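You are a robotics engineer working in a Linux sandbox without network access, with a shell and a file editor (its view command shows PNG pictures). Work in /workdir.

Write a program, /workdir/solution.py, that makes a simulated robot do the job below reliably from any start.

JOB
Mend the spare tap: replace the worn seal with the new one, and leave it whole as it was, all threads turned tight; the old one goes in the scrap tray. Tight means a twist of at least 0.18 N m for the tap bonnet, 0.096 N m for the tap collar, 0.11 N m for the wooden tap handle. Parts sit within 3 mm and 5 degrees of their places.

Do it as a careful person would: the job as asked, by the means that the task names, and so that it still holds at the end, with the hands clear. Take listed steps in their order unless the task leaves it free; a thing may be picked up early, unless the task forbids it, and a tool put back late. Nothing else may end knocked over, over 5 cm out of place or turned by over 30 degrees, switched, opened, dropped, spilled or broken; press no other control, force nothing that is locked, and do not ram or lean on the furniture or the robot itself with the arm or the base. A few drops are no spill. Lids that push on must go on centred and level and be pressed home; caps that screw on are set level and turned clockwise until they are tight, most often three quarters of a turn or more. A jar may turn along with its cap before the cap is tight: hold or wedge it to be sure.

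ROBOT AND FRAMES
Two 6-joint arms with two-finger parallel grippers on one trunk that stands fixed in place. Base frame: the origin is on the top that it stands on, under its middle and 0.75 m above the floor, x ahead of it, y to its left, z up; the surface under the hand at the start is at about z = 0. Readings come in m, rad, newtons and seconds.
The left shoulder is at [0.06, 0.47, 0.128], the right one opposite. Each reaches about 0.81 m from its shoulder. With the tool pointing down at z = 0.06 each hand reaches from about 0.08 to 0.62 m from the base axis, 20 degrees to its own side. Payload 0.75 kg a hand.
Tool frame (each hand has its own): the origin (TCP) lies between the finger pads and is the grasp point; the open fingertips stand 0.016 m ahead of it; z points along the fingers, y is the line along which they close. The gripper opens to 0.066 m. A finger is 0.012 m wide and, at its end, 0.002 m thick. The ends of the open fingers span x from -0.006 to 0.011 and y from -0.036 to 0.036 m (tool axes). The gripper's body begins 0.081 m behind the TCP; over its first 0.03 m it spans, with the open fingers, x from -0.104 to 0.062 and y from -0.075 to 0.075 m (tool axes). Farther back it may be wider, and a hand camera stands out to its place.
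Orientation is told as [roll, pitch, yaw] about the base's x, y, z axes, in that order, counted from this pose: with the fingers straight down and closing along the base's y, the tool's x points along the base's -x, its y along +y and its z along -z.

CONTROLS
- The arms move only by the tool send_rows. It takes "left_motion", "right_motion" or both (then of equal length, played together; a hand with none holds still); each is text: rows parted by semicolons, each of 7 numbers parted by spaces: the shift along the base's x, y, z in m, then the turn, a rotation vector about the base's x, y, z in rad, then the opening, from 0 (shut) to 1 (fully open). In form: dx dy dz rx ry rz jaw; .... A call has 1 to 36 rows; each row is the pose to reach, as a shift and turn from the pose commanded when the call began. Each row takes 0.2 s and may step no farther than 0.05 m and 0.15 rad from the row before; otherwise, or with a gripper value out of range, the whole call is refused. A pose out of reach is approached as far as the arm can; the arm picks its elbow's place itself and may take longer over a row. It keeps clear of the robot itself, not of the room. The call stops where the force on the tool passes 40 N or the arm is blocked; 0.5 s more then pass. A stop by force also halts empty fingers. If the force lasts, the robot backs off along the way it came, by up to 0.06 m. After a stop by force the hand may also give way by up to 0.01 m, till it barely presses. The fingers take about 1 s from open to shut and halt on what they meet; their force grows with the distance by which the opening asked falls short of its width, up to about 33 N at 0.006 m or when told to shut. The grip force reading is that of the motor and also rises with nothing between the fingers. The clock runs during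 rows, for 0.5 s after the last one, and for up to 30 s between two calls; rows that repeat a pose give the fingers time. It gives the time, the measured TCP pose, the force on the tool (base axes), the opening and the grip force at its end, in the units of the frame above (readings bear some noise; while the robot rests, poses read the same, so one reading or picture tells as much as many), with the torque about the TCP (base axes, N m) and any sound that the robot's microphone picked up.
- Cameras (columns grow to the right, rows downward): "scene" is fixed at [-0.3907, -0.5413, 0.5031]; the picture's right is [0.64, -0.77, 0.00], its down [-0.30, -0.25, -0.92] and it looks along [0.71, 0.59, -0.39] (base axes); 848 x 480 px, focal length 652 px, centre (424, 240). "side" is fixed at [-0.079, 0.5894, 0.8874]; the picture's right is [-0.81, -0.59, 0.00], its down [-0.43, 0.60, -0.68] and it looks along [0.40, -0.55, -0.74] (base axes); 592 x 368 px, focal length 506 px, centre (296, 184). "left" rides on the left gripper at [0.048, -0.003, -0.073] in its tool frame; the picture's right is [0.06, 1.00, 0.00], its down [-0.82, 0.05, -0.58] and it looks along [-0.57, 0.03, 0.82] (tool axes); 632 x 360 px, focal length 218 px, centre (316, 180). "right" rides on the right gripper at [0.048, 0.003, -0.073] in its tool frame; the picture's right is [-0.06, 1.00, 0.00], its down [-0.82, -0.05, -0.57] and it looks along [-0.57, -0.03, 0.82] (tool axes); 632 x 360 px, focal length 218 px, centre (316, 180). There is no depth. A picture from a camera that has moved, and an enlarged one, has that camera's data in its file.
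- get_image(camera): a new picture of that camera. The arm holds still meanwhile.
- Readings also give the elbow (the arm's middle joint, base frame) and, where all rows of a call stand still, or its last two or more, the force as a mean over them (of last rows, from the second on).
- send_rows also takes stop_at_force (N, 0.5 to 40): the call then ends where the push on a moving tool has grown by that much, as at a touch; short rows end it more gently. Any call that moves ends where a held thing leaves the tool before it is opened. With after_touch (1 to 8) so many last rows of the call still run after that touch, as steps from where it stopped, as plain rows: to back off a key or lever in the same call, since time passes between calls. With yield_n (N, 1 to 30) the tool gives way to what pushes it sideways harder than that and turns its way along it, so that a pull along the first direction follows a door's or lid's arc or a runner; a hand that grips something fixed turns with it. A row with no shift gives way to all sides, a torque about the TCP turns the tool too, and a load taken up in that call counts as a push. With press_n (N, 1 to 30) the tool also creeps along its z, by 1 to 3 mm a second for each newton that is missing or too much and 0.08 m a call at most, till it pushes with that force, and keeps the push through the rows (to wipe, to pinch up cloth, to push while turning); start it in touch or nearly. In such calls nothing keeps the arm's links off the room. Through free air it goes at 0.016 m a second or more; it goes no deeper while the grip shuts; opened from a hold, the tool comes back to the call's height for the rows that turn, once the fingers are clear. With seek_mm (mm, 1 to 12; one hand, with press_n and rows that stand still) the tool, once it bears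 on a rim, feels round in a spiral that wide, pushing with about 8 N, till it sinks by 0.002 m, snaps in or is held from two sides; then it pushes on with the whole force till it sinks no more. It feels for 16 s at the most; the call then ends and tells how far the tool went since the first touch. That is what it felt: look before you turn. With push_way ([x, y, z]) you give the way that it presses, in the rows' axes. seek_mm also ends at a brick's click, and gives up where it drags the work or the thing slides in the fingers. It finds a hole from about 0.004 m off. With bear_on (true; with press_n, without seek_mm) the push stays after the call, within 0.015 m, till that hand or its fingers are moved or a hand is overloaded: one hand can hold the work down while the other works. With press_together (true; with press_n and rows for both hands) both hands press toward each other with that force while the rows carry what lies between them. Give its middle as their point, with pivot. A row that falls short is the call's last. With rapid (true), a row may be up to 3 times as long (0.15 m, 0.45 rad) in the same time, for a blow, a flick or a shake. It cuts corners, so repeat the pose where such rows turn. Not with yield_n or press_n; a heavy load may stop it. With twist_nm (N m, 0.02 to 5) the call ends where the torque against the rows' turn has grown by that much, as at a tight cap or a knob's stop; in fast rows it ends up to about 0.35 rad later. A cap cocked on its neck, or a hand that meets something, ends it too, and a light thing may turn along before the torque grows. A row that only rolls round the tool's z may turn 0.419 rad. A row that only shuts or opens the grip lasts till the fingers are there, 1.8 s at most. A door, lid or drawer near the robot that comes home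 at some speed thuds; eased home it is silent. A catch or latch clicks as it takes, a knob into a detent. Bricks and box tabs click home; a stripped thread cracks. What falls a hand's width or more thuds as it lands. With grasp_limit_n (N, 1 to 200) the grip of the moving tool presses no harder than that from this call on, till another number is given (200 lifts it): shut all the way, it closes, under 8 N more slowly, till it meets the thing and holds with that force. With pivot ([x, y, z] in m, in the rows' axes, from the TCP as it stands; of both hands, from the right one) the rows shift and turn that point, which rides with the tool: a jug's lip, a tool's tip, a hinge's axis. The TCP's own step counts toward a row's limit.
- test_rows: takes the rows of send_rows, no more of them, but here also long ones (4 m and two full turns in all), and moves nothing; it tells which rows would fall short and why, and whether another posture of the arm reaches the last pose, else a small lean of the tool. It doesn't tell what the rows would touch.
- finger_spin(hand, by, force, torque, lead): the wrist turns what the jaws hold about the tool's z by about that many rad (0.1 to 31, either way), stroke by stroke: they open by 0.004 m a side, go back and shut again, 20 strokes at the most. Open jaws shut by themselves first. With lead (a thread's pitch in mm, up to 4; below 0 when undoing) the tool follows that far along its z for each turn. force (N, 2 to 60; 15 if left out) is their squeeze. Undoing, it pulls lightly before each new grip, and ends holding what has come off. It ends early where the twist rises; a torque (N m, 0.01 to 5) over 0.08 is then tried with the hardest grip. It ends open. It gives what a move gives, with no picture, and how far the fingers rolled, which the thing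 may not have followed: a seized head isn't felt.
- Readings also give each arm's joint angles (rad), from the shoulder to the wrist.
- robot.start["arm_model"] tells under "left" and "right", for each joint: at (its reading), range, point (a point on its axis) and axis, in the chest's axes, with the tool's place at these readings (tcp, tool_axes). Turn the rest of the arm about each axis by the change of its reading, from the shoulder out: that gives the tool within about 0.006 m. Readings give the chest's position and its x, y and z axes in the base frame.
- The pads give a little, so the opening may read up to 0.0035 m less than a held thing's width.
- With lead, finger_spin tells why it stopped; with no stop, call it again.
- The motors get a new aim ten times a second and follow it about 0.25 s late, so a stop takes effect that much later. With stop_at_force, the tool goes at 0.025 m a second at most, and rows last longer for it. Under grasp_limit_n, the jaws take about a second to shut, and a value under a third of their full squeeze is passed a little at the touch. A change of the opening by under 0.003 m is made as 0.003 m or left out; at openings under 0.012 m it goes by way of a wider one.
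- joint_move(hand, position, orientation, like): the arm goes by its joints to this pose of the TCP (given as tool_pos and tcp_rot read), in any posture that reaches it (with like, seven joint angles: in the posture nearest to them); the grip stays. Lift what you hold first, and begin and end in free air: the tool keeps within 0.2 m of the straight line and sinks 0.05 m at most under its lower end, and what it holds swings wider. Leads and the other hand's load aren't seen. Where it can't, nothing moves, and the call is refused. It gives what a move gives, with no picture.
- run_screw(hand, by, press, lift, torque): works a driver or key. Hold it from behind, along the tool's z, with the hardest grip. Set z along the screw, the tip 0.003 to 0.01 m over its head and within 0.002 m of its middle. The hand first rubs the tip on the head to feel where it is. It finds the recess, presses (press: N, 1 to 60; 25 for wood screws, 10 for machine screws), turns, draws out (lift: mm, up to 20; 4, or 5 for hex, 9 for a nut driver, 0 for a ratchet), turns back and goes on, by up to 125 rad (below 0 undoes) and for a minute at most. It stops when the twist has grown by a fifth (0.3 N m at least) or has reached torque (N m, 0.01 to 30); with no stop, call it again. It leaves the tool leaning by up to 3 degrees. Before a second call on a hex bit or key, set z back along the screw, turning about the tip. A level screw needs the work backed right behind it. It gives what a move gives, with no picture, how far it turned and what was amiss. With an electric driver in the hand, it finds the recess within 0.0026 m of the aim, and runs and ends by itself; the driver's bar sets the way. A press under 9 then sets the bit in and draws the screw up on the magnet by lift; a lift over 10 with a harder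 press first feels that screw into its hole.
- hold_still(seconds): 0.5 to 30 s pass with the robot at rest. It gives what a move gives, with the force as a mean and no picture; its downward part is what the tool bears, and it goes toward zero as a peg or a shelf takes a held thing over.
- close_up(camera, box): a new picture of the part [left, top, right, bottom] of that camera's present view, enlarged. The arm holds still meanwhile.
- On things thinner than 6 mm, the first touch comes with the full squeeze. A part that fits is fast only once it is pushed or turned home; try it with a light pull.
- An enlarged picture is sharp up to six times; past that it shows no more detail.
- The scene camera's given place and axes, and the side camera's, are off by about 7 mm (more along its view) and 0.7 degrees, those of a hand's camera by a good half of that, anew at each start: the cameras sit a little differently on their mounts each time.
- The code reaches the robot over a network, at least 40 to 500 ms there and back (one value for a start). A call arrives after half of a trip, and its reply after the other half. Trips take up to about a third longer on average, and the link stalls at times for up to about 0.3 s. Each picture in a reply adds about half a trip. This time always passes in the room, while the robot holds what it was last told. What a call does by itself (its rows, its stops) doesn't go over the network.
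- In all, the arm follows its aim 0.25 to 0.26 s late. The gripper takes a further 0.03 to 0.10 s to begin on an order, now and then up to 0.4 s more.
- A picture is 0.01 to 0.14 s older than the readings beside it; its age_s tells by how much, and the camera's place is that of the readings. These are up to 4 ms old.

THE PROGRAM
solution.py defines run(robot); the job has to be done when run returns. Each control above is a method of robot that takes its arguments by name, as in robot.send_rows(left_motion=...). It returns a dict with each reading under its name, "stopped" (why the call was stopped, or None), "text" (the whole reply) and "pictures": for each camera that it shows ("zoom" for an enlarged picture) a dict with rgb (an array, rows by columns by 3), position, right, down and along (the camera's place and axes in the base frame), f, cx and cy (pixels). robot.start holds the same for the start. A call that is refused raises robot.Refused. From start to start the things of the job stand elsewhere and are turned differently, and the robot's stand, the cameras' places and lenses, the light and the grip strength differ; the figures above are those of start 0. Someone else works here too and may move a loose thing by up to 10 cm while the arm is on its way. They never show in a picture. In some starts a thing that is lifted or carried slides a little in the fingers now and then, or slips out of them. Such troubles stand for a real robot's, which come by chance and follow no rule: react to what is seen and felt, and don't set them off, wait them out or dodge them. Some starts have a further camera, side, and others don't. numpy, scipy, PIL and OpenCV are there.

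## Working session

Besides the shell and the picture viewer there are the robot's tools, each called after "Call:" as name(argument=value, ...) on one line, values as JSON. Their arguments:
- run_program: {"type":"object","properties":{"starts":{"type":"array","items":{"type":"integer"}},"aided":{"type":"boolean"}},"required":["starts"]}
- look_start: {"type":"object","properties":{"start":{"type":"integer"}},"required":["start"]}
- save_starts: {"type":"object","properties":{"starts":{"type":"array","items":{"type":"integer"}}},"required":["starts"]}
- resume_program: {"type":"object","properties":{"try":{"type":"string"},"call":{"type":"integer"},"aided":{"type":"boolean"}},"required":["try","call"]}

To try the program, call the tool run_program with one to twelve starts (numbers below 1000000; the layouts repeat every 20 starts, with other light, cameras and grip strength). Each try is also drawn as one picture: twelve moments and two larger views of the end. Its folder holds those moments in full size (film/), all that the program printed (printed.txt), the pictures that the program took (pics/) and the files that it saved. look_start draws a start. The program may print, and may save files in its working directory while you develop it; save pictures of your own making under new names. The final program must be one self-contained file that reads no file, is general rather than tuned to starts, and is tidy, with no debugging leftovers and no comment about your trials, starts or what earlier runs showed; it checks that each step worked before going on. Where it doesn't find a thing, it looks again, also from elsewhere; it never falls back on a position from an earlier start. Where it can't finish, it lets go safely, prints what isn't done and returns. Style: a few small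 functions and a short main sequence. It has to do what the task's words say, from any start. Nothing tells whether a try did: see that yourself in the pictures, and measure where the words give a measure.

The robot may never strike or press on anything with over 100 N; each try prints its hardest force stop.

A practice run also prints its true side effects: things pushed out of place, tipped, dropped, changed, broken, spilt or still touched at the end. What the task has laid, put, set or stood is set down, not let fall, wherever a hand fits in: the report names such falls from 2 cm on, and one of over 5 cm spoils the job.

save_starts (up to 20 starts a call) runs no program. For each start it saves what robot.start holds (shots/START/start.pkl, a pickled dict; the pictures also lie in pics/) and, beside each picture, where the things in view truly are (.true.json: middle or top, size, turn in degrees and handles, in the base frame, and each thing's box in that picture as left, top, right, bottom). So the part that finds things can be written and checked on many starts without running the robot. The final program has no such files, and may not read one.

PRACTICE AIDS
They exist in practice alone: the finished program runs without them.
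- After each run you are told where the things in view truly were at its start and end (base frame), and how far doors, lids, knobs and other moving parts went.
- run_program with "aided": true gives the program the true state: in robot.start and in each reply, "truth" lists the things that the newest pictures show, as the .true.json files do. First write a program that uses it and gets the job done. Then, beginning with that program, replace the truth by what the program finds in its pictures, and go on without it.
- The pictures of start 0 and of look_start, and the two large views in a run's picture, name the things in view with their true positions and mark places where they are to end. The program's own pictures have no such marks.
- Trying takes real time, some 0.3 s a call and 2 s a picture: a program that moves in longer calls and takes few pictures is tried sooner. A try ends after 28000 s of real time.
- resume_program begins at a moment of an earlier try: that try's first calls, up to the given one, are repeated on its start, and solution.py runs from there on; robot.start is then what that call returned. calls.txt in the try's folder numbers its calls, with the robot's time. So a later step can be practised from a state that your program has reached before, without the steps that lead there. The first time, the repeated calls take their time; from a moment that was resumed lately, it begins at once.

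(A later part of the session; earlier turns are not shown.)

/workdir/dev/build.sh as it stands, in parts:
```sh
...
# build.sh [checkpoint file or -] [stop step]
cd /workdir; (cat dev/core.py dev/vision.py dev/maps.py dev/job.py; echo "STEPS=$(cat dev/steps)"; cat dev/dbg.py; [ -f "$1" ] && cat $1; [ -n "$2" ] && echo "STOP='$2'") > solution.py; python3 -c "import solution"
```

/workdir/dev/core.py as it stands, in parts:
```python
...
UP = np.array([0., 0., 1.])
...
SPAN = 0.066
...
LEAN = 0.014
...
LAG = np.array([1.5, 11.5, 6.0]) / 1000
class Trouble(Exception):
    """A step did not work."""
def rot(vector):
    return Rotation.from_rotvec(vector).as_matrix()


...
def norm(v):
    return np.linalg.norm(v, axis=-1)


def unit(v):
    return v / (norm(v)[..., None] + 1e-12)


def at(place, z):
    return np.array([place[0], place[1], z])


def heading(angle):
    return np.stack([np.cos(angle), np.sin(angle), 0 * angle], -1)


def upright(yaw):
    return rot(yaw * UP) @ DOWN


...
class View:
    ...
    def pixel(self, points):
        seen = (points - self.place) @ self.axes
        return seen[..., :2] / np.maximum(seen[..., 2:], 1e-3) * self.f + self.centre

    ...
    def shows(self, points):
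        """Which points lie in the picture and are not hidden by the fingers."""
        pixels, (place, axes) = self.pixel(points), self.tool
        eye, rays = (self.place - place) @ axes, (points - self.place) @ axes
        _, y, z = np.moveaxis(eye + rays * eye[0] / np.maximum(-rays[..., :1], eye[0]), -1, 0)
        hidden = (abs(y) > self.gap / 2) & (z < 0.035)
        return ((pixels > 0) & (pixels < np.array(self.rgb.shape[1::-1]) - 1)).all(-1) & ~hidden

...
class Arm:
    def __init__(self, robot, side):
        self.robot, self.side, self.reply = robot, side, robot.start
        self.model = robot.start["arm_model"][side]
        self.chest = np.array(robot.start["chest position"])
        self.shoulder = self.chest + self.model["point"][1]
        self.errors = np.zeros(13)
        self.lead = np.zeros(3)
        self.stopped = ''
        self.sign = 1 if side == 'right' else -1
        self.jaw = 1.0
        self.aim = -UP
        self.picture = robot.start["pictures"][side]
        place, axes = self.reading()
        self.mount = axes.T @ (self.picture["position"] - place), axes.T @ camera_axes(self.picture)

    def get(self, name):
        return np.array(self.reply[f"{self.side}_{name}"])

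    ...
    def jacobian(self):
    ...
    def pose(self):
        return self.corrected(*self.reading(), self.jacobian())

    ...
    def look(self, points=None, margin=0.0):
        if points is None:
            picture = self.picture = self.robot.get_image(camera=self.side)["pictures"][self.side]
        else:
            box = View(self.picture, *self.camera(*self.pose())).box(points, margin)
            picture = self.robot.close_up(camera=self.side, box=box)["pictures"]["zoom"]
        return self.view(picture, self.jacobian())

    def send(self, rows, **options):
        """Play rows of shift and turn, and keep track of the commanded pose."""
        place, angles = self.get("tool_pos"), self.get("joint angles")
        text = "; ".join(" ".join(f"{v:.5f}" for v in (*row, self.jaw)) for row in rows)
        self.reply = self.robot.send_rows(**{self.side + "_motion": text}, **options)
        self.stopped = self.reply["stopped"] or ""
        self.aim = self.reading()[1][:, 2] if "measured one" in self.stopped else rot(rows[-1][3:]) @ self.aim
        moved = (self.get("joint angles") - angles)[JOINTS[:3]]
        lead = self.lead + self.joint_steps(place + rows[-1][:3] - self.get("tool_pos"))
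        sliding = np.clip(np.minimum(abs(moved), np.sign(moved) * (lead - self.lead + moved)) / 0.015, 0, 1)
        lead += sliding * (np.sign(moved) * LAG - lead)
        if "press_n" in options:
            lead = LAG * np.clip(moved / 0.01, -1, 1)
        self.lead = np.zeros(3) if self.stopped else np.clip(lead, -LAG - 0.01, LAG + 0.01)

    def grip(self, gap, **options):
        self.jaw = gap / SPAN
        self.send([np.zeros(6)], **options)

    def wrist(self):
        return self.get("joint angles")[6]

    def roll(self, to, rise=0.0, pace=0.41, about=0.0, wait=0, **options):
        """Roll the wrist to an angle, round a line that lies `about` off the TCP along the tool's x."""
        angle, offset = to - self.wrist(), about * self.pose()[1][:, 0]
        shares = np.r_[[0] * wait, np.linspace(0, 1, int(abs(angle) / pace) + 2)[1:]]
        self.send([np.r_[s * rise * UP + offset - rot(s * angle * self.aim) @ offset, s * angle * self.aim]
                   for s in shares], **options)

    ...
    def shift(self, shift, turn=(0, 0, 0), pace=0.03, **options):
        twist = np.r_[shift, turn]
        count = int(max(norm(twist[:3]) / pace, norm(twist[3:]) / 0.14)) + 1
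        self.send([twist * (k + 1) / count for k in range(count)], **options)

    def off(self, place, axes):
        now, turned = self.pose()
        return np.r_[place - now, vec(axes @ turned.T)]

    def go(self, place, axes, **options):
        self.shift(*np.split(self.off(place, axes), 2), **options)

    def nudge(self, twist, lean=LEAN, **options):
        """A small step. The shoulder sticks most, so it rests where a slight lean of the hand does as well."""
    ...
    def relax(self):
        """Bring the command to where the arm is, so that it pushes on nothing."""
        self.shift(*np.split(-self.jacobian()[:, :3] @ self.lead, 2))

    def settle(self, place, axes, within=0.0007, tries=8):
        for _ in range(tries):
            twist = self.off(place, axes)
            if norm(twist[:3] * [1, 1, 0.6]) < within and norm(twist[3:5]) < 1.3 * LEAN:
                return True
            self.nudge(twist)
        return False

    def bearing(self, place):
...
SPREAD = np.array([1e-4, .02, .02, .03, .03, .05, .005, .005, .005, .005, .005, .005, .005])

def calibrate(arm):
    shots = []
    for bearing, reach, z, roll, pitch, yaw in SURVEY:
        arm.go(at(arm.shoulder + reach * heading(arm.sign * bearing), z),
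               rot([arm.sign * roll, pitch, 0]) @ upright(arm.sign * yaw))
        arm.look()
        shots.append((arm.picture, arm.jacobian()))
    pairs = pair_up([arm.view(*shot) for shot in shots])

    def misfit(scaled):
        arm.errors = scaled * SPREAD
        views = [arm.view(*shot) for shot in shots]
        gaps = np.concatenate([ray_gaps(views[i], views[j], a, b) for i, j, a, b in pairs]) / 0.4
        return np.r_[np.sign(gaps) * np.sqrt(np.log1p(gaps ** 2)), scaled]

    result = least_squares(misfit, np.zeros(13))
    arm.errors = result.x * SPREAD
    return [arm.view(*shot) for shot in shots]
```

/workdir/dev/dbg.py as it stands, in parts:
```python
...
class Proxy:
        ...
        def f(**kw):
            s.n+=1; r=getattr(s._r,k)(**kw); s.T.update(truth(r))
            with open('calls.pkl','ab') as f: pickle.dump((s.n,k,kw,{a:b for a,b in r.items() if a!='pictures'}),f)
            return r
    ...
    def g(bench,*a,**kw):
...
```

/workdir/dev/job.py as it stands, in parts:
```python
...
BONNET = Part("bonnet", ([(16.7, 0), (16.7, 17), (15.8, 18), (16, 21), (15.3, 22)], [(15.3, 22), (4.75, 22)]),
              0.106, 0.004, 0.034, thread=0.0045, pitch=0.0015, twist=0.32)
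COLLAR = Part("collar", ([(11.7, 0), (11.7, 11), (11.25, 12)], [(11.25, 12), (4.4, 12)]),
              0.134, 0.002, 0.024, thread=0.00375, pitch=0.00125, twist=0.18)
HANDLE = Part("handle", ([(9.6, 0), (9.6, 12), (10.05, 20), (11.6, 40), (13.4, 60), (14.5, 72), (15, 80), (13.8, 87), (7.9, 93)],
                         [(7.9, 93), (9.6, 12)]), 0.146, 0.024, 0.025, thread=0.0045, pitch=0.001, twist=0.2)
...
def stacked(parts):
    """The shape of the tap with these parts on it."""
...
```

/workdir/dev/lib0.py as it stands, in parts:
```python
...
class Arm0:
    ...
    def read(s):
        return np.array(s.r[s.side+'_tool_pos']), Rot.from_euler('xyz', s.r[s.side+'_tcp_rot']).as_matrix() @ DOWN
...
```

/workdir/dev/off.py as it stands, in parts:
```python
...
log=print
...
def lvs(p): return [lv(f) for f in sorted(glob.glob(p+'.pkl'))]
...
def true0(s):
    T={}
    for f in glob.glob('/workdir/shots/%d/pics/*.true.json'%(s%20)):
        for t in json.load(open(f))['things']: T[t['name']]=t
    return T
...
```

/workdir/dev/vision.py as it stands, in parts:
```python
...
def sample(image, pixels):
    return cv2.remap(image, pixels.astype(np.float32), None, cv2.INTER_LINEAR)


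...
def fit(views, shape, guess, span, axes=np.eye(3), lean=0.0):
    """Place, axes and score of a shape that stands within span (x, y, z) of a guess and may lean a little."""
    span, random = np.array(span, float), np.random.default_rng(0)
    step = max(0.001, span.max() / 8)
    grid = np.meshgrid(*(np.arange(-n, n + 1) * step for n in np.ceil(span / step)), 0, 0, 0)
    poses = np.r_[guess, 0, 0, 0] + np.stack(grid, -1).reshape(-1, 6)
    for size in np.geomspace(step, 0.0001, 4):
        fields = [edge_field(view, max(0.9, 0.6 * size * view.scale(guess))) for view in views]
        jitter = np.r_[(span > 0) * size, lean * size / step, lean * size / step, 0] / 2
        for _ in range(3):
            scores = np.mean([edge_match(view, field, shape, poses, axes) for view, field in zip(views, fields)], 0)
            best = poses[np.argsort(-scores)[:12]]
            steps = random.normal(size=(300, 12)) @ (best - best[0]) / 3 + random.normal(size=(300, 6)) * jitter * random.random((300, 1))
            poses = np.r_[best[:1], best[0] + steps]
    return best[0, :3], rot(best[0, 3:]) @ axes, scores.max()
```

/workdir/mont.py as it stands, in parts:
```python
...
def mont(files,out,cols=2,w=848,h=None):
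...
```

```bash
cd /workdir; cp dev/job.py dev/old/job_v1.py; cp dev/core.py dev/old/core_v1.py; cp dev/dbg.py dev/old/dbg_v1.py
python3 - <<'E'
import re
s=open('dev/core.py').read()
s=s.replace('''        self.stopped = ''
        self.sign = 1 if side == 'right' else -1
        self.jaw = 1.0
''','''        self.stopped = ""
        self.sign = 1 if side == "right" else -1
        self.jaw = 1.0
''')
s=s.replace('''        self.lead = np.zeros(3) if self.stopped else np.clip(lead, -LAG - 0.01, LAG + 0.01)

    def grip(self, gap, **options):
        self.jaw = gap / SPAN
        self.send([np.zeros(6)], **options)
''','''        self.lead = np.zeros(3) if self.stopped else np.clip(lead, -LAG - 0.01, LAG + 0.01)
        if self.stopped and "asked" not in self.stopped:
            raise Trouble(self.stopped.split(": ", 1)[-1].split(";")[0])
        if self.jaw == 0 and not self.holds():
            raise Trouble("the fingers are empty")

    def holds(self):
        return self.jaw == 0 and self.get("finger_gap") > 0.012

    def grip(self, gap):
        self.jaw = gap / SPAN
        self.send([np.zeros(6)])
''')
s=s.replace('''        for _ in range(tries):
            twist = self.off(place, axes)
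            if norm(twist[:3] * [1, 1, 0.6]) < within and norm(twist[3:5]) < 1.3 * LEAN:
                return True
            self.nudge(twist)
        return False
''','''        """Nudge the tool till it is at a pose and at rest."""
        before = self.off(place, axes)
        for _ in range(tries):
            twist = self.off(place, axes)
            resting, before = abs(twist[2] - before[2]) < 2 * within + 0.001, twist
            if resting and norm(twist[:3] * [1, 1, 0.6]) < within and norm(twist[3:5]) < 1.3 * LEAN:
                return
            self.nudge(twist)
''')
s=s.replace('''def calibrate(arm):
    shots = []
''','''def sweep(arm):
    """Pictures of the arm's half of the table from many sides, each with the arm's Jacobian."""
    shots = []
''')
s=s.replace('''        shots.append((arm.picture, arm.jacobian()))
    pairs''','''        shots.append((arm.picture, arm.jacobian()))
    return shots


def calibrate(arm, shots):
    """Find the errors of the joints and of the camera's mount that make the pictures agree with each other."""
    pairs''')
s=s.replace('''    arm.errors = result.x * SPREAD
    return [arm.view(*shot) for shot in shots]
''','''    arm.errors = result.x * SPREAD
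''')
open('dev/core.py','w').write(s)
s=open('dev/vision.py').read()
s=s.replace('''            poses = np.r_[best[:1], best[0] + steps]
''','''            poses = np.r_[best[:1], best[0] + steps]
            poses[:, :3] = np.clip(poses[:, :3], guess - span - step, guess + span + step)
''')
open('dev/vision.py','w').write(s)
E
cat > dev/maps.py <<'E'


CELL = 0.002
GROUND = np.stack(np.meshgrid(np.arange(-0.05, 0.7, CELL), np.arange(-0.75, 0.75, CELL), indexing="ij"), -1)


def ground_map(views, z):
    """A picture from straight above of what lies at height z: the median of all views, black where unseen."""
    points, layers = np.dstack([GROUND, np.full(GROUND.shape[:2], z)]), []
    for view in views:
        rays = points - view.place
        seen = view.shows(points) & (norm(rays[..., :2]) < -1.4 * rays[..., 2])
        layers.append(np.where(seen[..., None], sample(view.rgb, view.pixel(points)), np.uint16(999)))
    layers = np.sort(layers, 0)
    count = (layers < 999).sum(0)
    return (np.take_along_axis(layers, count[None] // 2, 0)[0] * (count > 1)).astype(np.uint8)


def blurred(image, size):
    return cv2.GaussianBlur(image.astype(np.float32), (0, 0), size / CELL)


def away(place):
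    return norm(GROUND - place[:2])


def peaks(score, count=1, apart=0.03):
    """The places of the highest values of a map, some way apart."""
    places = []
    for _ in range(count):
        places.append(at(GROUND.reshape(-1, 2)[score.argmax()], 0))
        score = np.where(away(places[-1]) > apart, score, -np.inf)
    return places


def tint(colours):
    """Colour without its brightness; a camera's cast only shifts it."""
    logs = np.log(colours + 10.0)
    return logs - logs.mean(-1, keepdims=True)


def table_colour(arm, ground):
    return np.median(ground[ground.any(2) & (away(arm.shoulder + [0.28, 0, 0]) < 0.15)], 0)


def bare(colours, table):
    return norm(tint(colours) - tint(table)) < 0.08


def clearance(arm, ground):
    """How far it is from each place to anything that is not bare table."""
    free = blurred(bare(ground, table_colour(arm, ground)) & ground.any(2), 0.003) > 0.5
    return cv2.distanceTransform(free.astype(np.uint8), cv2.DIST_L2, 5) * CELL


def dark_plates(arm, ground):
    """Where the tap's stand may be: broad patches, no brighter than the table and neither green nor brown."""
    table = table_colour(arm, ground)
    plate = ground.any(2) & (norm(tint(ground) - tint(table) - [0.075, -0.12, 0.045]) < 0.07) & (ground[..., 1] < 1.4 * table[1])
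    return peaks(blurred(plate & (away(arm.shoulder) > 0.13), 0.045) * (away(arm.shoulder) < 0.65), 3, 0.05)


def yellow_tray(arm, views):
    ground = ground_map(views, 0.02)
    yellow = (tint(ground) - tint(table_colour(arm, ground))) @ [0.7, 0, -0.7] > 0.42
    patches = cv2.findContours(cv2.dilate(yellow.astype(np.uint8), np.ones((3, 3))), cv2.RETR_EXTERNAL, cv2.CHAIN_APPROX_SIMPLE)[0]
    for (column, row), size, _ in map(cv2.minAreaRect, sorted(patches, key=cv2.contourArea, reverse=True)):
        if np.allclose(np.sort(size) * CELL, [0.108, 0.138], atol=0.025):
            return at(GROUND[round(row), round(column)], 0.004)
    raise Trouble("the tray is not to be seen")


def red_specks(views):
    """A map that is high at small red things, on the table or as high as a peg."""
    reds = [(ground_map(views, z) @ [1, -1.3, 0]).clip(0) for z in (0.008, 0.03)]
    return np.max([blurred(red, 0.005) - blurred(red, 0.025) for red in reds], 0)


def specks(ground):
    """A map that is high at small things that stand out from what is round them."""
    around = cv2.medianBlur(ground, 31)
    shade = np.log((ground[..., 1:2] + 10.0) / (around[..., 1:2] + 10.0))
    return blurred(norm(np.dstack([tint(ground) - tint(around), 0.3 * shade])), 0.005) * (blurred(ground.any(2), 0.004) > 0.99)
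E
cat > /tmp/a.py <<'E'
exec(open('/workdir/dev/off.py').read())
from types import SimpleNamespace as N
ims=[]; AR,AL=N(shoulder=np.array([.06,-.47,0])),N(shoulder=np.array([.06,.47,0]))
for s in (0,1,2,3,4,5,7,11,12,14,18,19):
    V=lvs('runs/014_start%d/v0[012]*'%s); T=true0(s); L,R=V[:14],V[14:28]
    tap=at(T['spare tap stand']['centre'],0); g=ground_map(R,.006)
    dp=dark_plates(AR,g); sh=stacked([BONNET,COLLAR,HANDLE])
    F=[fit(R,sh,p,[.03,.03,0]) for p in dp]; p,_,sc=max(F,key=lambda f:f[2])
    try: tr=((yellow_tray(AL,L)-T['tap scrap']['top'])*1000).round()[:2]
    except Trouble: tr=None
    rd=peaks(red_specks(R)*(away(AR.shoulder)<.55),3)
    print(s,'plate',((dp[0]-tap)*1000).round()[:2],'tap',((p-tap)*1000).round()[:2],['%.2f'%f[2] for f in F],'tray',tr,'seal',((rd[0]-T['new seal']['centre'])*1000).round()[:2],flush=True)
    c=clearance(AR,g); im=g.astype(float); im[c==0]=im[c==0]*.5+[128,0,0]; im[abs(c-.06)<.002]=255
    ims.append(np.ascontiguousarray(im[::-1,::-1,::-1][:,200:].astype(np.uint8)))
mont(ims,'/tmp/m.jpg',4,400)
E
python3 /tmp/a.py
```

```text
0 plate [-7. -1.] tap [-2.  2.] ['0.29', '0.25', '0.08'] tray [0. 4.] seal [ 3. -3.]
1 plate [ 0. -4.] tap [2. 0.] ['0.27', '0.03', '0.04'] tray [-6. -9.] seal [ 4. -8.]
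2 plate [-21.   3.] tap [-5.  4.] ['0.28', '0.28', '0.12'] tray [-6. -4.] seal [ 0. -4.]
3 plate [ -7. -15.] tap [-0. -0.] ['0.27', '0.27', '0.27'] tray [17. -1.] seal [ 4. -8.]
4 plate [-3.  0.] tap [-3.  4.] ['0.25', '0.04', '0.04'] tray [-3. -9.] seal [ 3. -4.]
5 plate [  7. -11.] tap [11. -2.] ['0.22', '0.22', '0.08'] tray [ 5. -1.] seal [11.  2.]
7 plate [-18. -13.] tap [-1.  2.] ['0.22', '0.22', '0.11'] tray [-3. -6.] seal [ 2. -6.]
11 plate [ 1. -9.] tap [ 3. -2.] ['0.27', '0.15', '0.03'] tray [0. 7.] seal [  1. -10.]
12 plate [-4. -5.] tap [-3.  4.] ['0.31', '0.08', '0.06'] tray [-11.  -6.] seal [-1.  3.]
14 plate [-1. -4.] tap [9. 0.] ['0.44', '0.21', '0.11'] tray [ 4. -6.] seal [14.  3.]
18 plate [0. 0.] tap [2. 4.] ['0.30', '0.13', '0.06'] tray [-5. -6.] seal [ 9. -6.]
19 plate [ 2. -1.] tap [3. 1.] ['0.39', '0.06', '0.14'] tray [ 0. -5.] seal [9. 0.]
```

```bash
cd /workdir; cat > dev/job.py <<'E'


@dataclass(eq=False)
class Part:
    """Shape is a turned profile and its visible rims, in mm. Seat is the height of its foot on the tap, grasp that of the
    fingertips over its foot, room the opening that passes it freely, and twist the torque it is tightened with."""
    name: str
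    shape: tuple
    seat: float
    grasp: float
    width: float
    room: float
    thread: float = 0.0
    pitch: float = 0.0
    twist: float = 0.0


RING = [(11.25, 0), (11.25, 5.6), (10.95, 6)], [(10.95, 6), (4.6, 6)]
TAP = ([(10, 96), (10, 104), (10.8, 104), (10.8, 111), (10.3, 112), (3.75, 112), (3.75, 130), (4, 130), (4, 138),
        (3, 139.5), (3, 150.8), (2, 152)], [(10.3, 112), (2, 152)])
WORN = Part("worn seal", RING, 0.112, 0.002, 0.0225, 0.042)
SEAL = Part("new seal", RING, 0.112, 0.002, 0.0225, 0.042)
WASHER = Part("washer", RING, 0.118, 0.002, 0.0225, 0.042)
BONNET = Part("bonnet", ([(16.7, 0), (16.7, 17), (15.8, 18), (16, 21), (15.3, 22)], [(15.3, 22), (4.75, 22)]),
              0.106, 0.004, 0.034, 0.052, thread=0.0045, pitch=0.0015, twist=0.32)
COLLAR = Part("collar", ([(11.7, 0), (11.7, 11), (11.25, 12)], [(11.25, 12), (4.4, 12)]),
              0.134, 0.002, 0.024, 0.044, thread=0.00375, pitch=0.00125, twist=0.18)
HANDLE = Part("handle", ([(9.6, 0), (9.6, 12), (10.05, 20), (11.6, 40), (13.4, 60), (14.5, 72), (15, 80), (13.8, 87), (7.9, 93)],
                         [(7.9, 93), (9.6, 12)]), 0.146, 0.024, 0.025, 0.064, thread=0.0045, pitch=0.001, twist=0.2)
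FINGERTIPS = np.array([0.003, 0, 0.016])
STEM_TOP, TRAVEL, HIGH, STROKE = 0.152, 0.205, 0.3, 2.5
SEEN, ATTEMPTS = 0.3, 5


class Bench:
    """What is known of the things: the parts on the tap, the places of the loose ones, and each arm's first map."""

    def __init__(self, robot):
        self.left, self.right = Arm(robot, "left"), Arm(robot, "right")
        self.stack = [WORN, WASHER, BONNET, COLLAR, HANDLE]
        self.tap, self.tray, self.level = None, None, np.inf
        self.places, self.first, self.room = {}, {}, {}


def stacked(parts):
    """The shape of the tap with these parts on it."""
    profile, rims = TAP
    for part in parts:
        own, own_rims = ([(r, z + 1000 * part.seat) for r, z in points] for points in part.shape)
        (_, low), (_, high) = own[0], own[-1]
        radii, heights = np.transpose(profile)
        below = [p for p in profile if p[1] < low] + [(np.interp(low - 0.01, heights, radii), low)]
        above = [p for p in profile if p[1] > high]
        profile = below + own + [(np.interp(high + 0.01, heights, radii), high)] * bool(above) + above
        rims = rims + own_rims
    return profile, rims


# Moving about

def level(arm):
    axes = arm.pose()[1]
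    return upright(np.arctan2(-axes[0, 1], axes[1, 1]))


def leaning(arm, place):
    """Tool axes that lean outward as far as the reach to a place asks for."""
    bearing = arm.bearing(place)
    for lean in np.arange(0, 0.75, 0.05):
        axes = rot(-lean * heading(bearing + np.pi / 2)) @ upright(bearing)
        if norm(place - 0.2 * axes[:, 2] - arm.shoulder) < 0.55:
            break
    return axes


def travel(arm, place, axes):
    """Rise, swing round close to the shoulder, and reach out again."""
    now, height = arm.pose()[0], max(place[2], TRAVEL)
    if now[2] < TRAVEL:
        arm.go(at(now, TRAVEL), arm.pose()[1])
    if abs(arm.wrist()) > 0.2:
        arm.roll(0)
    if abs(arm.bearing(now) - arm.bearing(place)) > 0.3:
        for point in (now, place):
            arm.go(at(arm.shoulder + 0.25 * heading(arm.bearing(point)), height), upright(arm.bearing(point)))
    arm.go(at(place, height), axes)
    arm.go(place, axes)


def home(arm):
    travel(arm, at(arm.shoulder + [0.22, 0, 0], HIGH + 0.02), upright(0))


def slide(arm, place, axes, step=0.004):
    """Go straight up or down in short corrected steps."""
    for _ in range(40):
        twist = arm.off(place, axes)
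        if abs(twist[2]) < 0.001:
            return
        twist[2] = np.clip(twist[2], -step, step)
        arm.nudge(twist, lean=0)
        if np.sign(twist[2]) * arm.get("force")[2] < -18:
            break
    raise Trouble("something is in the way")


# Finding things

def enlarged(arm, shape, guess, span):
    radii, heights = np.transpose(shape[0]) / 1000
    return arm.look(guess + heights[:, None] * UP, radii.max() + span)


def sight(arm, shape, guess, span=0.004, depth=0.0, earlier=()):
    """Where a shape stands near a guess, from an enlarged picture."""
    place, _, score = fit([enlarged(arm, shape, guess, span), *earlier], shape, guess, [span, span, depth])
    if score < SEEN:
        raise Trouble("not seen where it should be")
    return place


def overlook(arm, shape, guess, span):
    """Two enlarged pictures of a place, from high up and from two sides."""
    target, views = guess + np.mean(shape[0], 0)[1] / 1000 * UP, []
    reach, bearing = max(norm((target - arm.shoulder)[:2]) - 0.15, 0.2), arm.sign * min(arm.sign * arm.bearing(target), 1.25)
    for side in (-0.06, 0.06):
        eye = at(arm.shoulder + reach * heading(bearing + side / reach), HIGH + 0.01)
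        along = unit(target - 0.015 * heading(bearing) - eye)
        across = unit(np.cross(heading(bearing), along))
        arm.go(eye, np.c_[np.cross(across, along), across, along])
        views.append(enlarged(arm, shape, guess, span))
    return views


def colour_fits(view, part, foot):
    """The three rings have one shape and are told apart by their colours."""
    face = foot + 0.006 * UP + 0.008 * heading(np.linspace(0, 2 * np.pi, 24))
    red, green, _ = np.median(sample(view.rgb, view.pixel(face)[None])[0], 0)
    return bool(part.thread) or part is (SEAL if red > 1.5 * green else WASHER if green > 135 else WORN)


def find_tap(bench, ground):
    arm, shape = bench.right, stacked(bench.stack)
    for guess in dark_plates(arm, ground):
        place, _, score = fit(overlook(arm, shape, guess, 0.035), shape, guess, [0.035, 0.035, 0.004])
        if score > SEEN:
            return at(place, min(bench.level, place[2]))
    raise Trouble("the tap is not to be seen")


def find_loose(bench, arm, part, views, ground):
    """Look closely at the small things that are new on the table, or red, till one of them is the part."""
    if part is SEAL:
        score = red_specks(views)
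    else:
        score = specks(ground) - cv2.dilate(specks(bench.first[arm]), np.ones((5, 5)))
    for other, place in bench.places.items():
        score = score * (away(place) > 0.022 * (other is not part))
    found = [(SEEN + 0.05, None)]
    for guess in peaks(score * (away(arm.shoulder) < 0.65), 6):
        close = overlook(arm, part.shape, guess + 0.012 * UP, 0.02)
        foot, _, match = fit(close, part.shape, guess + 0.012 * UP, [0.02, 0.02, 0.016])
        if match > found[-1][0] and colour_fits(close[0], part, foot):
            found.append((match, foot))
        if found[-1][0] > 0.5:
            break
    return found[-1][1]


def is_on_tap(bench, arm, part):
    seat = bench.tap + (part.seat + part.thread / 2) * UP
    views = overlook(arm, part.shape, seat, 0.03)
    rest = [other for other in bench.stack if other is not part]
    with_it, without = (fit(views, stacked(parts), bench.tap, [0.028, 0.028, 0.006]) for parts in (rest + [part], rest))
    foot, _, score = fit(views, part.shape, max(with_it, without, key=lambda found: found[2])[0] + seat - bench.tap,
                         [0.002, 0.002, 0.002 + part.thread / 2])
    return score > SEEN and colour_fits(views[0], part, foot)


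def take_stock(bench, arm, part=None):
    """Map an arm's half of the table, and find the tap or the tray and the given part anew."""
    shots = sweep(arm)
    if arm not in bench.first:
        calibrate(arm, shots)
    views = [arm.view(*shot) for shot in shots]
    ground = ground_map(views, 0.006)
    bench.first.setdefault(arm, ground)
    bench.room[arm] = clearance(arm, ground)
    if part in bench.stack:
        bench.stack.remove(part)
    if arm is bench.left:
        bench.tray = yellow_tray(arm, views)
    else:
        bench.tap = find_tap(bench, ground)
    if part:
        bench.places.pop(part, None)
        if (part is not SEAL or WORN not in bench.stack) and is_on_tap(bench, arm, part):
            bench.stack.append(part)
        elif (foot := find_loose(bench, arm, part, views, ground)) is not None:
            bench.places[part] = foot
        else:
            raise Trouble("not found")


def free_spot(bench, arm, part):
    """A bare place in front of the shoulder. The tall handle stands farther out, clear of the hand's way to the rest."""
    room = bench.room[arm]
    for other, place in bench.places.items():
        if other is not part:
            room = np.minimum(room, away(place) - 0.09 * (HANDLE in (part, other)))
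    wish = arm.shoulder + [0.43 if part is HANDLE else 0.24, 0, 0]
    return peaks(np.minimum(room, 0.07) - 0.1 * away(wish))[0]


# Taking parts

def grasp_place(part, foot, axes):
    return foot + part.grasp * UP - axes @ FINGERTIPS


def centre(arm, part, foot, axes):
    """Bring the open fingers round a part, and return where it is."""
    for _ in range(4):
        arm.settle(grasp_place(part, foot, axes), axes, within=0.0009)
        foot = sight(arm, part.shape, foot, depth=0.002 if part.thread else 0)
        if norm(arm.off(grasp_place(part, foot, axes), axes)[:3] * [1, 1, 0.6]) < 0.0013:
            break
    return foot


def clasp(arm, part, foot, axes):
    """Centre the fingers on a part and shut them, afresh if the hand has crept up or down meanwhile."""
    for _ in range(3):
        arm.grip(part.width + 0.01)
        foot = centre(arm, part, foot, axes)
        arm.grip(0)
        if abs(arm.off(grasp_place(part, foot, axes), axes)[2]) < (0.004 if part.thread else 0.002):
            break
    arm.relax()
    return foot


def approach(bench, arm, part, foot, axes):
    """Look at a part from two places over it and go down to it; the tall handle is met from the side."""
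    mounted, tall = part in bench.stack, part is HANDLE
    clear = (0.085 if tall else STEM_TOP + 0.014 - part.seat if mounted else 0.04) * UP
    short = 0.05 * heading(arm.bearing(foot)) * tall
    arm.grip(part.room)
    travel(arm, grasp_place(part, foot, axes) - short + clear + (0.045 * axes[:, 1] + 0.015 * UP) * (not tall), axes)
    if mounted:
        foot = sight(arm, stacked(bench.stack), bench.tap, 0.028, 0.008) + part.seat * UP
    foot = sight(arm, part.shape, foot, 0.003 if mounted else 0.014, 0.006)
    aside = enlarged(arm, part.shape, foot, 0.004)
    arm.go(grasp_place(part, foot, axes) - short + clear * (0.4 if tall else 1), axes)
    foot = sight(arm, part.shape, foot, 0.005, 0.005, earlier=[aside])
    arm.settle(grasp_place(part, foot, axes) - short + clear * (not tall), axes, within=0.002)
    arm.go(grasp_place(part, foot, axes), axes, pace=0.015)
    return foot


def comes_away(arm):
    """Whether the held part follows a light pull."""
    height = arm.pose()[0][2]
    arm.send([np.zeros(6)] * 14, press_n=2, push_way=[0, 0, 1])
    return arm.pose()[0][2] > height + 0.004


def unscrew(bench, arm, part, foot):
    """Turn a part off stroke by stroke. The push on it keeps the loose stand from sliding."""
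    rise, risen = part.pitch * STROKE / np.pi, foot[2] - part.seat - bench.tap[2]
    for stroke in range(1, 12):
        arm.grip(part.width + 0.01)
        arm.roll(STROKE, about=FINGERTIPS[0])
        foot = clasp(arm, part, foot, level(arm)) + rise * UP
        arm.roll(-STROKE, about=FINGERTIPS[0], wait=3, press_n=6)
        if risen + stroke * rise > part.thread and comes_away(arm):
            return
    raise Trouble("it does not come off")


def lift_off(arm, part, axes):
    """Draw the held part up till its foot is clear of the stem."""
    place, now = arm.pose()
    slide(arm, place + max(STEM_TOP + 0.008 + part.grasp - (place + now @ FINGERTIPS)[2], 0) * UP, axes)


def pick(bench, arm, part):
    """Take a part off the tap, or up from where it lies."""
    mounted = part in bench.stack
    foot = bench.tap + part.seat * UP if mounted else bench.places[part]
    axes = upright(arm.bearing(foot)) if mounted and arm is bench.right else leaning(arm, foot + 0.07 * UP)
    foot = approach(bench, arm, part, foot, axes)
    if mounted and part.thread:
        bench.level = min(bench.level, foot[2] - part.seat)
        bench.tap = at(foot, bench.level)
        unscrew(bench, arm, part, foot)
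        axes = level(arm)
    else:
        clasp(arm, part, foot, axes)
    if mounted:
        lift_off(arm, part, axes)
        bench.stack.remove(part)
    else:
        slide(arm, grasp_place(part, foot + 0.014 * UP, axes), axes)
        del bench.places[part]


# Putting parts down

def in_hand(arm, part):
    """The way from the TCP to the foot of the held part, in the tool's axes."""
    place, axes = arm.pose()
    return axes.T @ (sight(arm, part.shape, place + axes @ FINGERTIPS - part.grasp * UP, 0.006, 0.006) - place)


def set_down(arm, part, foot, axes):
    """Lower the held part till it touches, let go, and return where it stands."""
    arm.go(grasp_place(part, foot + 0.035 * UP, axes), axes)
    held = in_hand(arm, part)
    arm.settle(foot + 0.014 * UP - axes @ held, axes, within=0.002)
    arm.shift(-0.026 * UP, pace=0.002, stop_at_force=6)
    place, now = arm.pose()
    if place[2] + (now @ held)[2] > foot[2] + 0.008:
        raise Trouble("something lies where it was to go")
    arm.grip(part.width + 0.014)
    foot = sight(arm, part.shape, place + now @ held, 0.005, 0.002)
    arm.grip(part.room)
    arm.go(arm.pose()[0] + 0.02 * UP, axes)
    return foot


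def park(bench, arm, part):
    spot = free_spot(bench, arm, part)
    axes = arm.carrying(spot)
    travel(arm, at(grasp_place(part, spot, axes), TRAVEL), axes)
    bench.places[part] = set_down(arm, part, spot, axes)


def check_tray(bench, arm, place, radius):
    """No bare table may show round a place in the tray."""
    view, points = arm.look(), place + radius * heading(np.linspace(0, 2 * np.pi, 60))
    colours = sample(view.rgb, view.pixel(points[view.shows(points)])[None])
    if bare(colours, table_colour(arm, bench.first[arm])).mean() > 0.15:
        raise Trouble("the tray is not where it was")


def scrap(bench, arm, part):
    axes = arm.carrying(bench.tray)
    travel(arm, at(grasp_place(part, bench.tray, axes), TRAVEL), axes)
    check_tray(bench, arm, bench.tray, 0.04)
    bench.places[part] = set_down(arm, part, bench.tray, axes)
    arm.go(at(arm.pose()[0], TRAVEL), axes)
    check_tray(bench, arm, bench.places[part], 0.02)
    home(arm)


def lower_on(bench, arm, part):
    """Thread the held part over the stem, down to its seat or to where its thread begins."""
    over, bearing = bench.tap + (STEM_TOP + 0.01) * UP, arm.bearing(bench.tap)
    travel(arm, grasp_place(part, over + 0.01 * UP, upright(bearing)) - 0.04 * heading(bearing), upright(bearing))
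    arm.roll(-STROKE)
    axes, shape = level(arm), stacked(bench.stack)
    arm.settle(grasp_place(part, over, axes) - 0.022 * axes[:, 0], axes, within=0.002)
    bench.tap = sight(arm, shape, sight(arm, shape, bench.tap, 0.016), 0.002)
    held = axes @ in_hand(arm, part)
    arm.settle(bench.tap + (STEM_TOP + 0.008) * UP - held, axes, within=0.002)
    arm.settle(bench.tap + (STEM_TOP + 0.003) * UP - held, axes, within=0.0005)
    slide(arm, bench.tap + (part.seat + part.thread + 0.001) * UP - held, axes, 0.003)


def turn_in(arm, part, pace):
    """One clockwise stroke under a light push. True once the part resists with its full twist."""
    while arm.wrist() < STROKE - 0.1:
        arm.roll(min(arm.wrist() + 32 * pace, STROKE), pace=pace, about=FINGERTIPS[0], wait=3, press_n=5, twist_nm=0.1)
        twists = []
        while (twists or arm.stopped) and len(twists) < 14 and arm.wrist() < STROKE + 0.3:
            arm.send([np.r_[0, 0, 0, 0.025 * arm.aim]])
            twists.append(arm.get("torque")[2])
            if len(twists) > 1 and np.mean(twists[-2:]) > part.twist:
                return True
    return False


def screw_on(bench, arm, part):
    rise, foot = part.pitch * STROKE / np.pi, bench.tap + (part.seat + part.thread) * UP
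    for stroke in range(1, 10):
        if turn_in(arm, part, 0.3 if (stroke + 1) * rise < part.thread else 0.07):
            return
        if stroke == 1 and comes_away(arm):
            raise Trouble("its thread does not take")
        arm.grip(part.width + 0.01)
        arm.roll(-STROKE, about=FINGERTIPS[0])
        foot = clasp(arm, part, foot - rise * UP, level(arm))
    raise Trouble("it does not get tight")


def mount(bench, arm, part):
    lower_on(bench, arm, part)
    if part.thread:
        screw_on(bench, arm, part)
    arm.grip(part.width + 0.014)
    seat = bench.tap + part.seat * UP
    if sight(arm, part.shape, seat, depth=part.thread)[2] > seat[2] + 0.002:
        raise Trouble("it is not down on its seat")
    bench.stack.append(part)
    arm.grip(part.room)


# The job

def let_go(bench, arm, part):
    """Empty the hand: what is fast on the tap stays there, anything else is set down. Then draw the arm back."""
    if arm.holds():
        place, axes = arm.pose()
        on_stem = norm((place - bench.tap)[:2]) < 0.04 and (place + axes @ FINGERTIPS)[2] - part.grasp < STEM_TOP + 0.004
        if not on_stem or comes_away(arm):
            lift_off(arm, part, axes) if on_stem else None
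            park(bench, arm, part)
    arm.grip(part.room)
    home(arm)


def persist(bench, arm, step, part):
    """Carry a step out; if it goes wrong, empty the hand, see where everything is now, and begin it again."""
    for attempt in range(ATTEMPTS):
        try:
            if attempt:
                let_go(bench, arm, part)
                take_stock(bench, arm, part)
            pick(bench, arm, part)
            return step(bench, arm, part)
        except (Trouble, arm.robot.Refused) as trouble:
            print(f"{part.name}: {trouble}")
    raise Trouble("gave up")


def survey(bench):
    home(bench.left), home(bench.right)
    for arm, part in ((bench.left, None), (bench.right, SEAL)):
        take_stock(bench, arm, part)
        home(arm)


def run(robot):
    bench = Bench(robot)
    steps = [(park, part) for part in (HANDLE, COLLAR, BONNET, WASHER)] + [(scrap, WORN)]
    steps += [(mount, part) for part in (SEAL, WASHER, BONNET, COLLAR, HANDLE)]
    try:
        survey(bench)
        for step, part in steps:
            persist(bench, bench.left if part is WORN else bench.right, step, part)
        home(bench.right)
    except Trouble as trouble:
        print("Not done:", trouble)
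E
```

```text
(no output)
```

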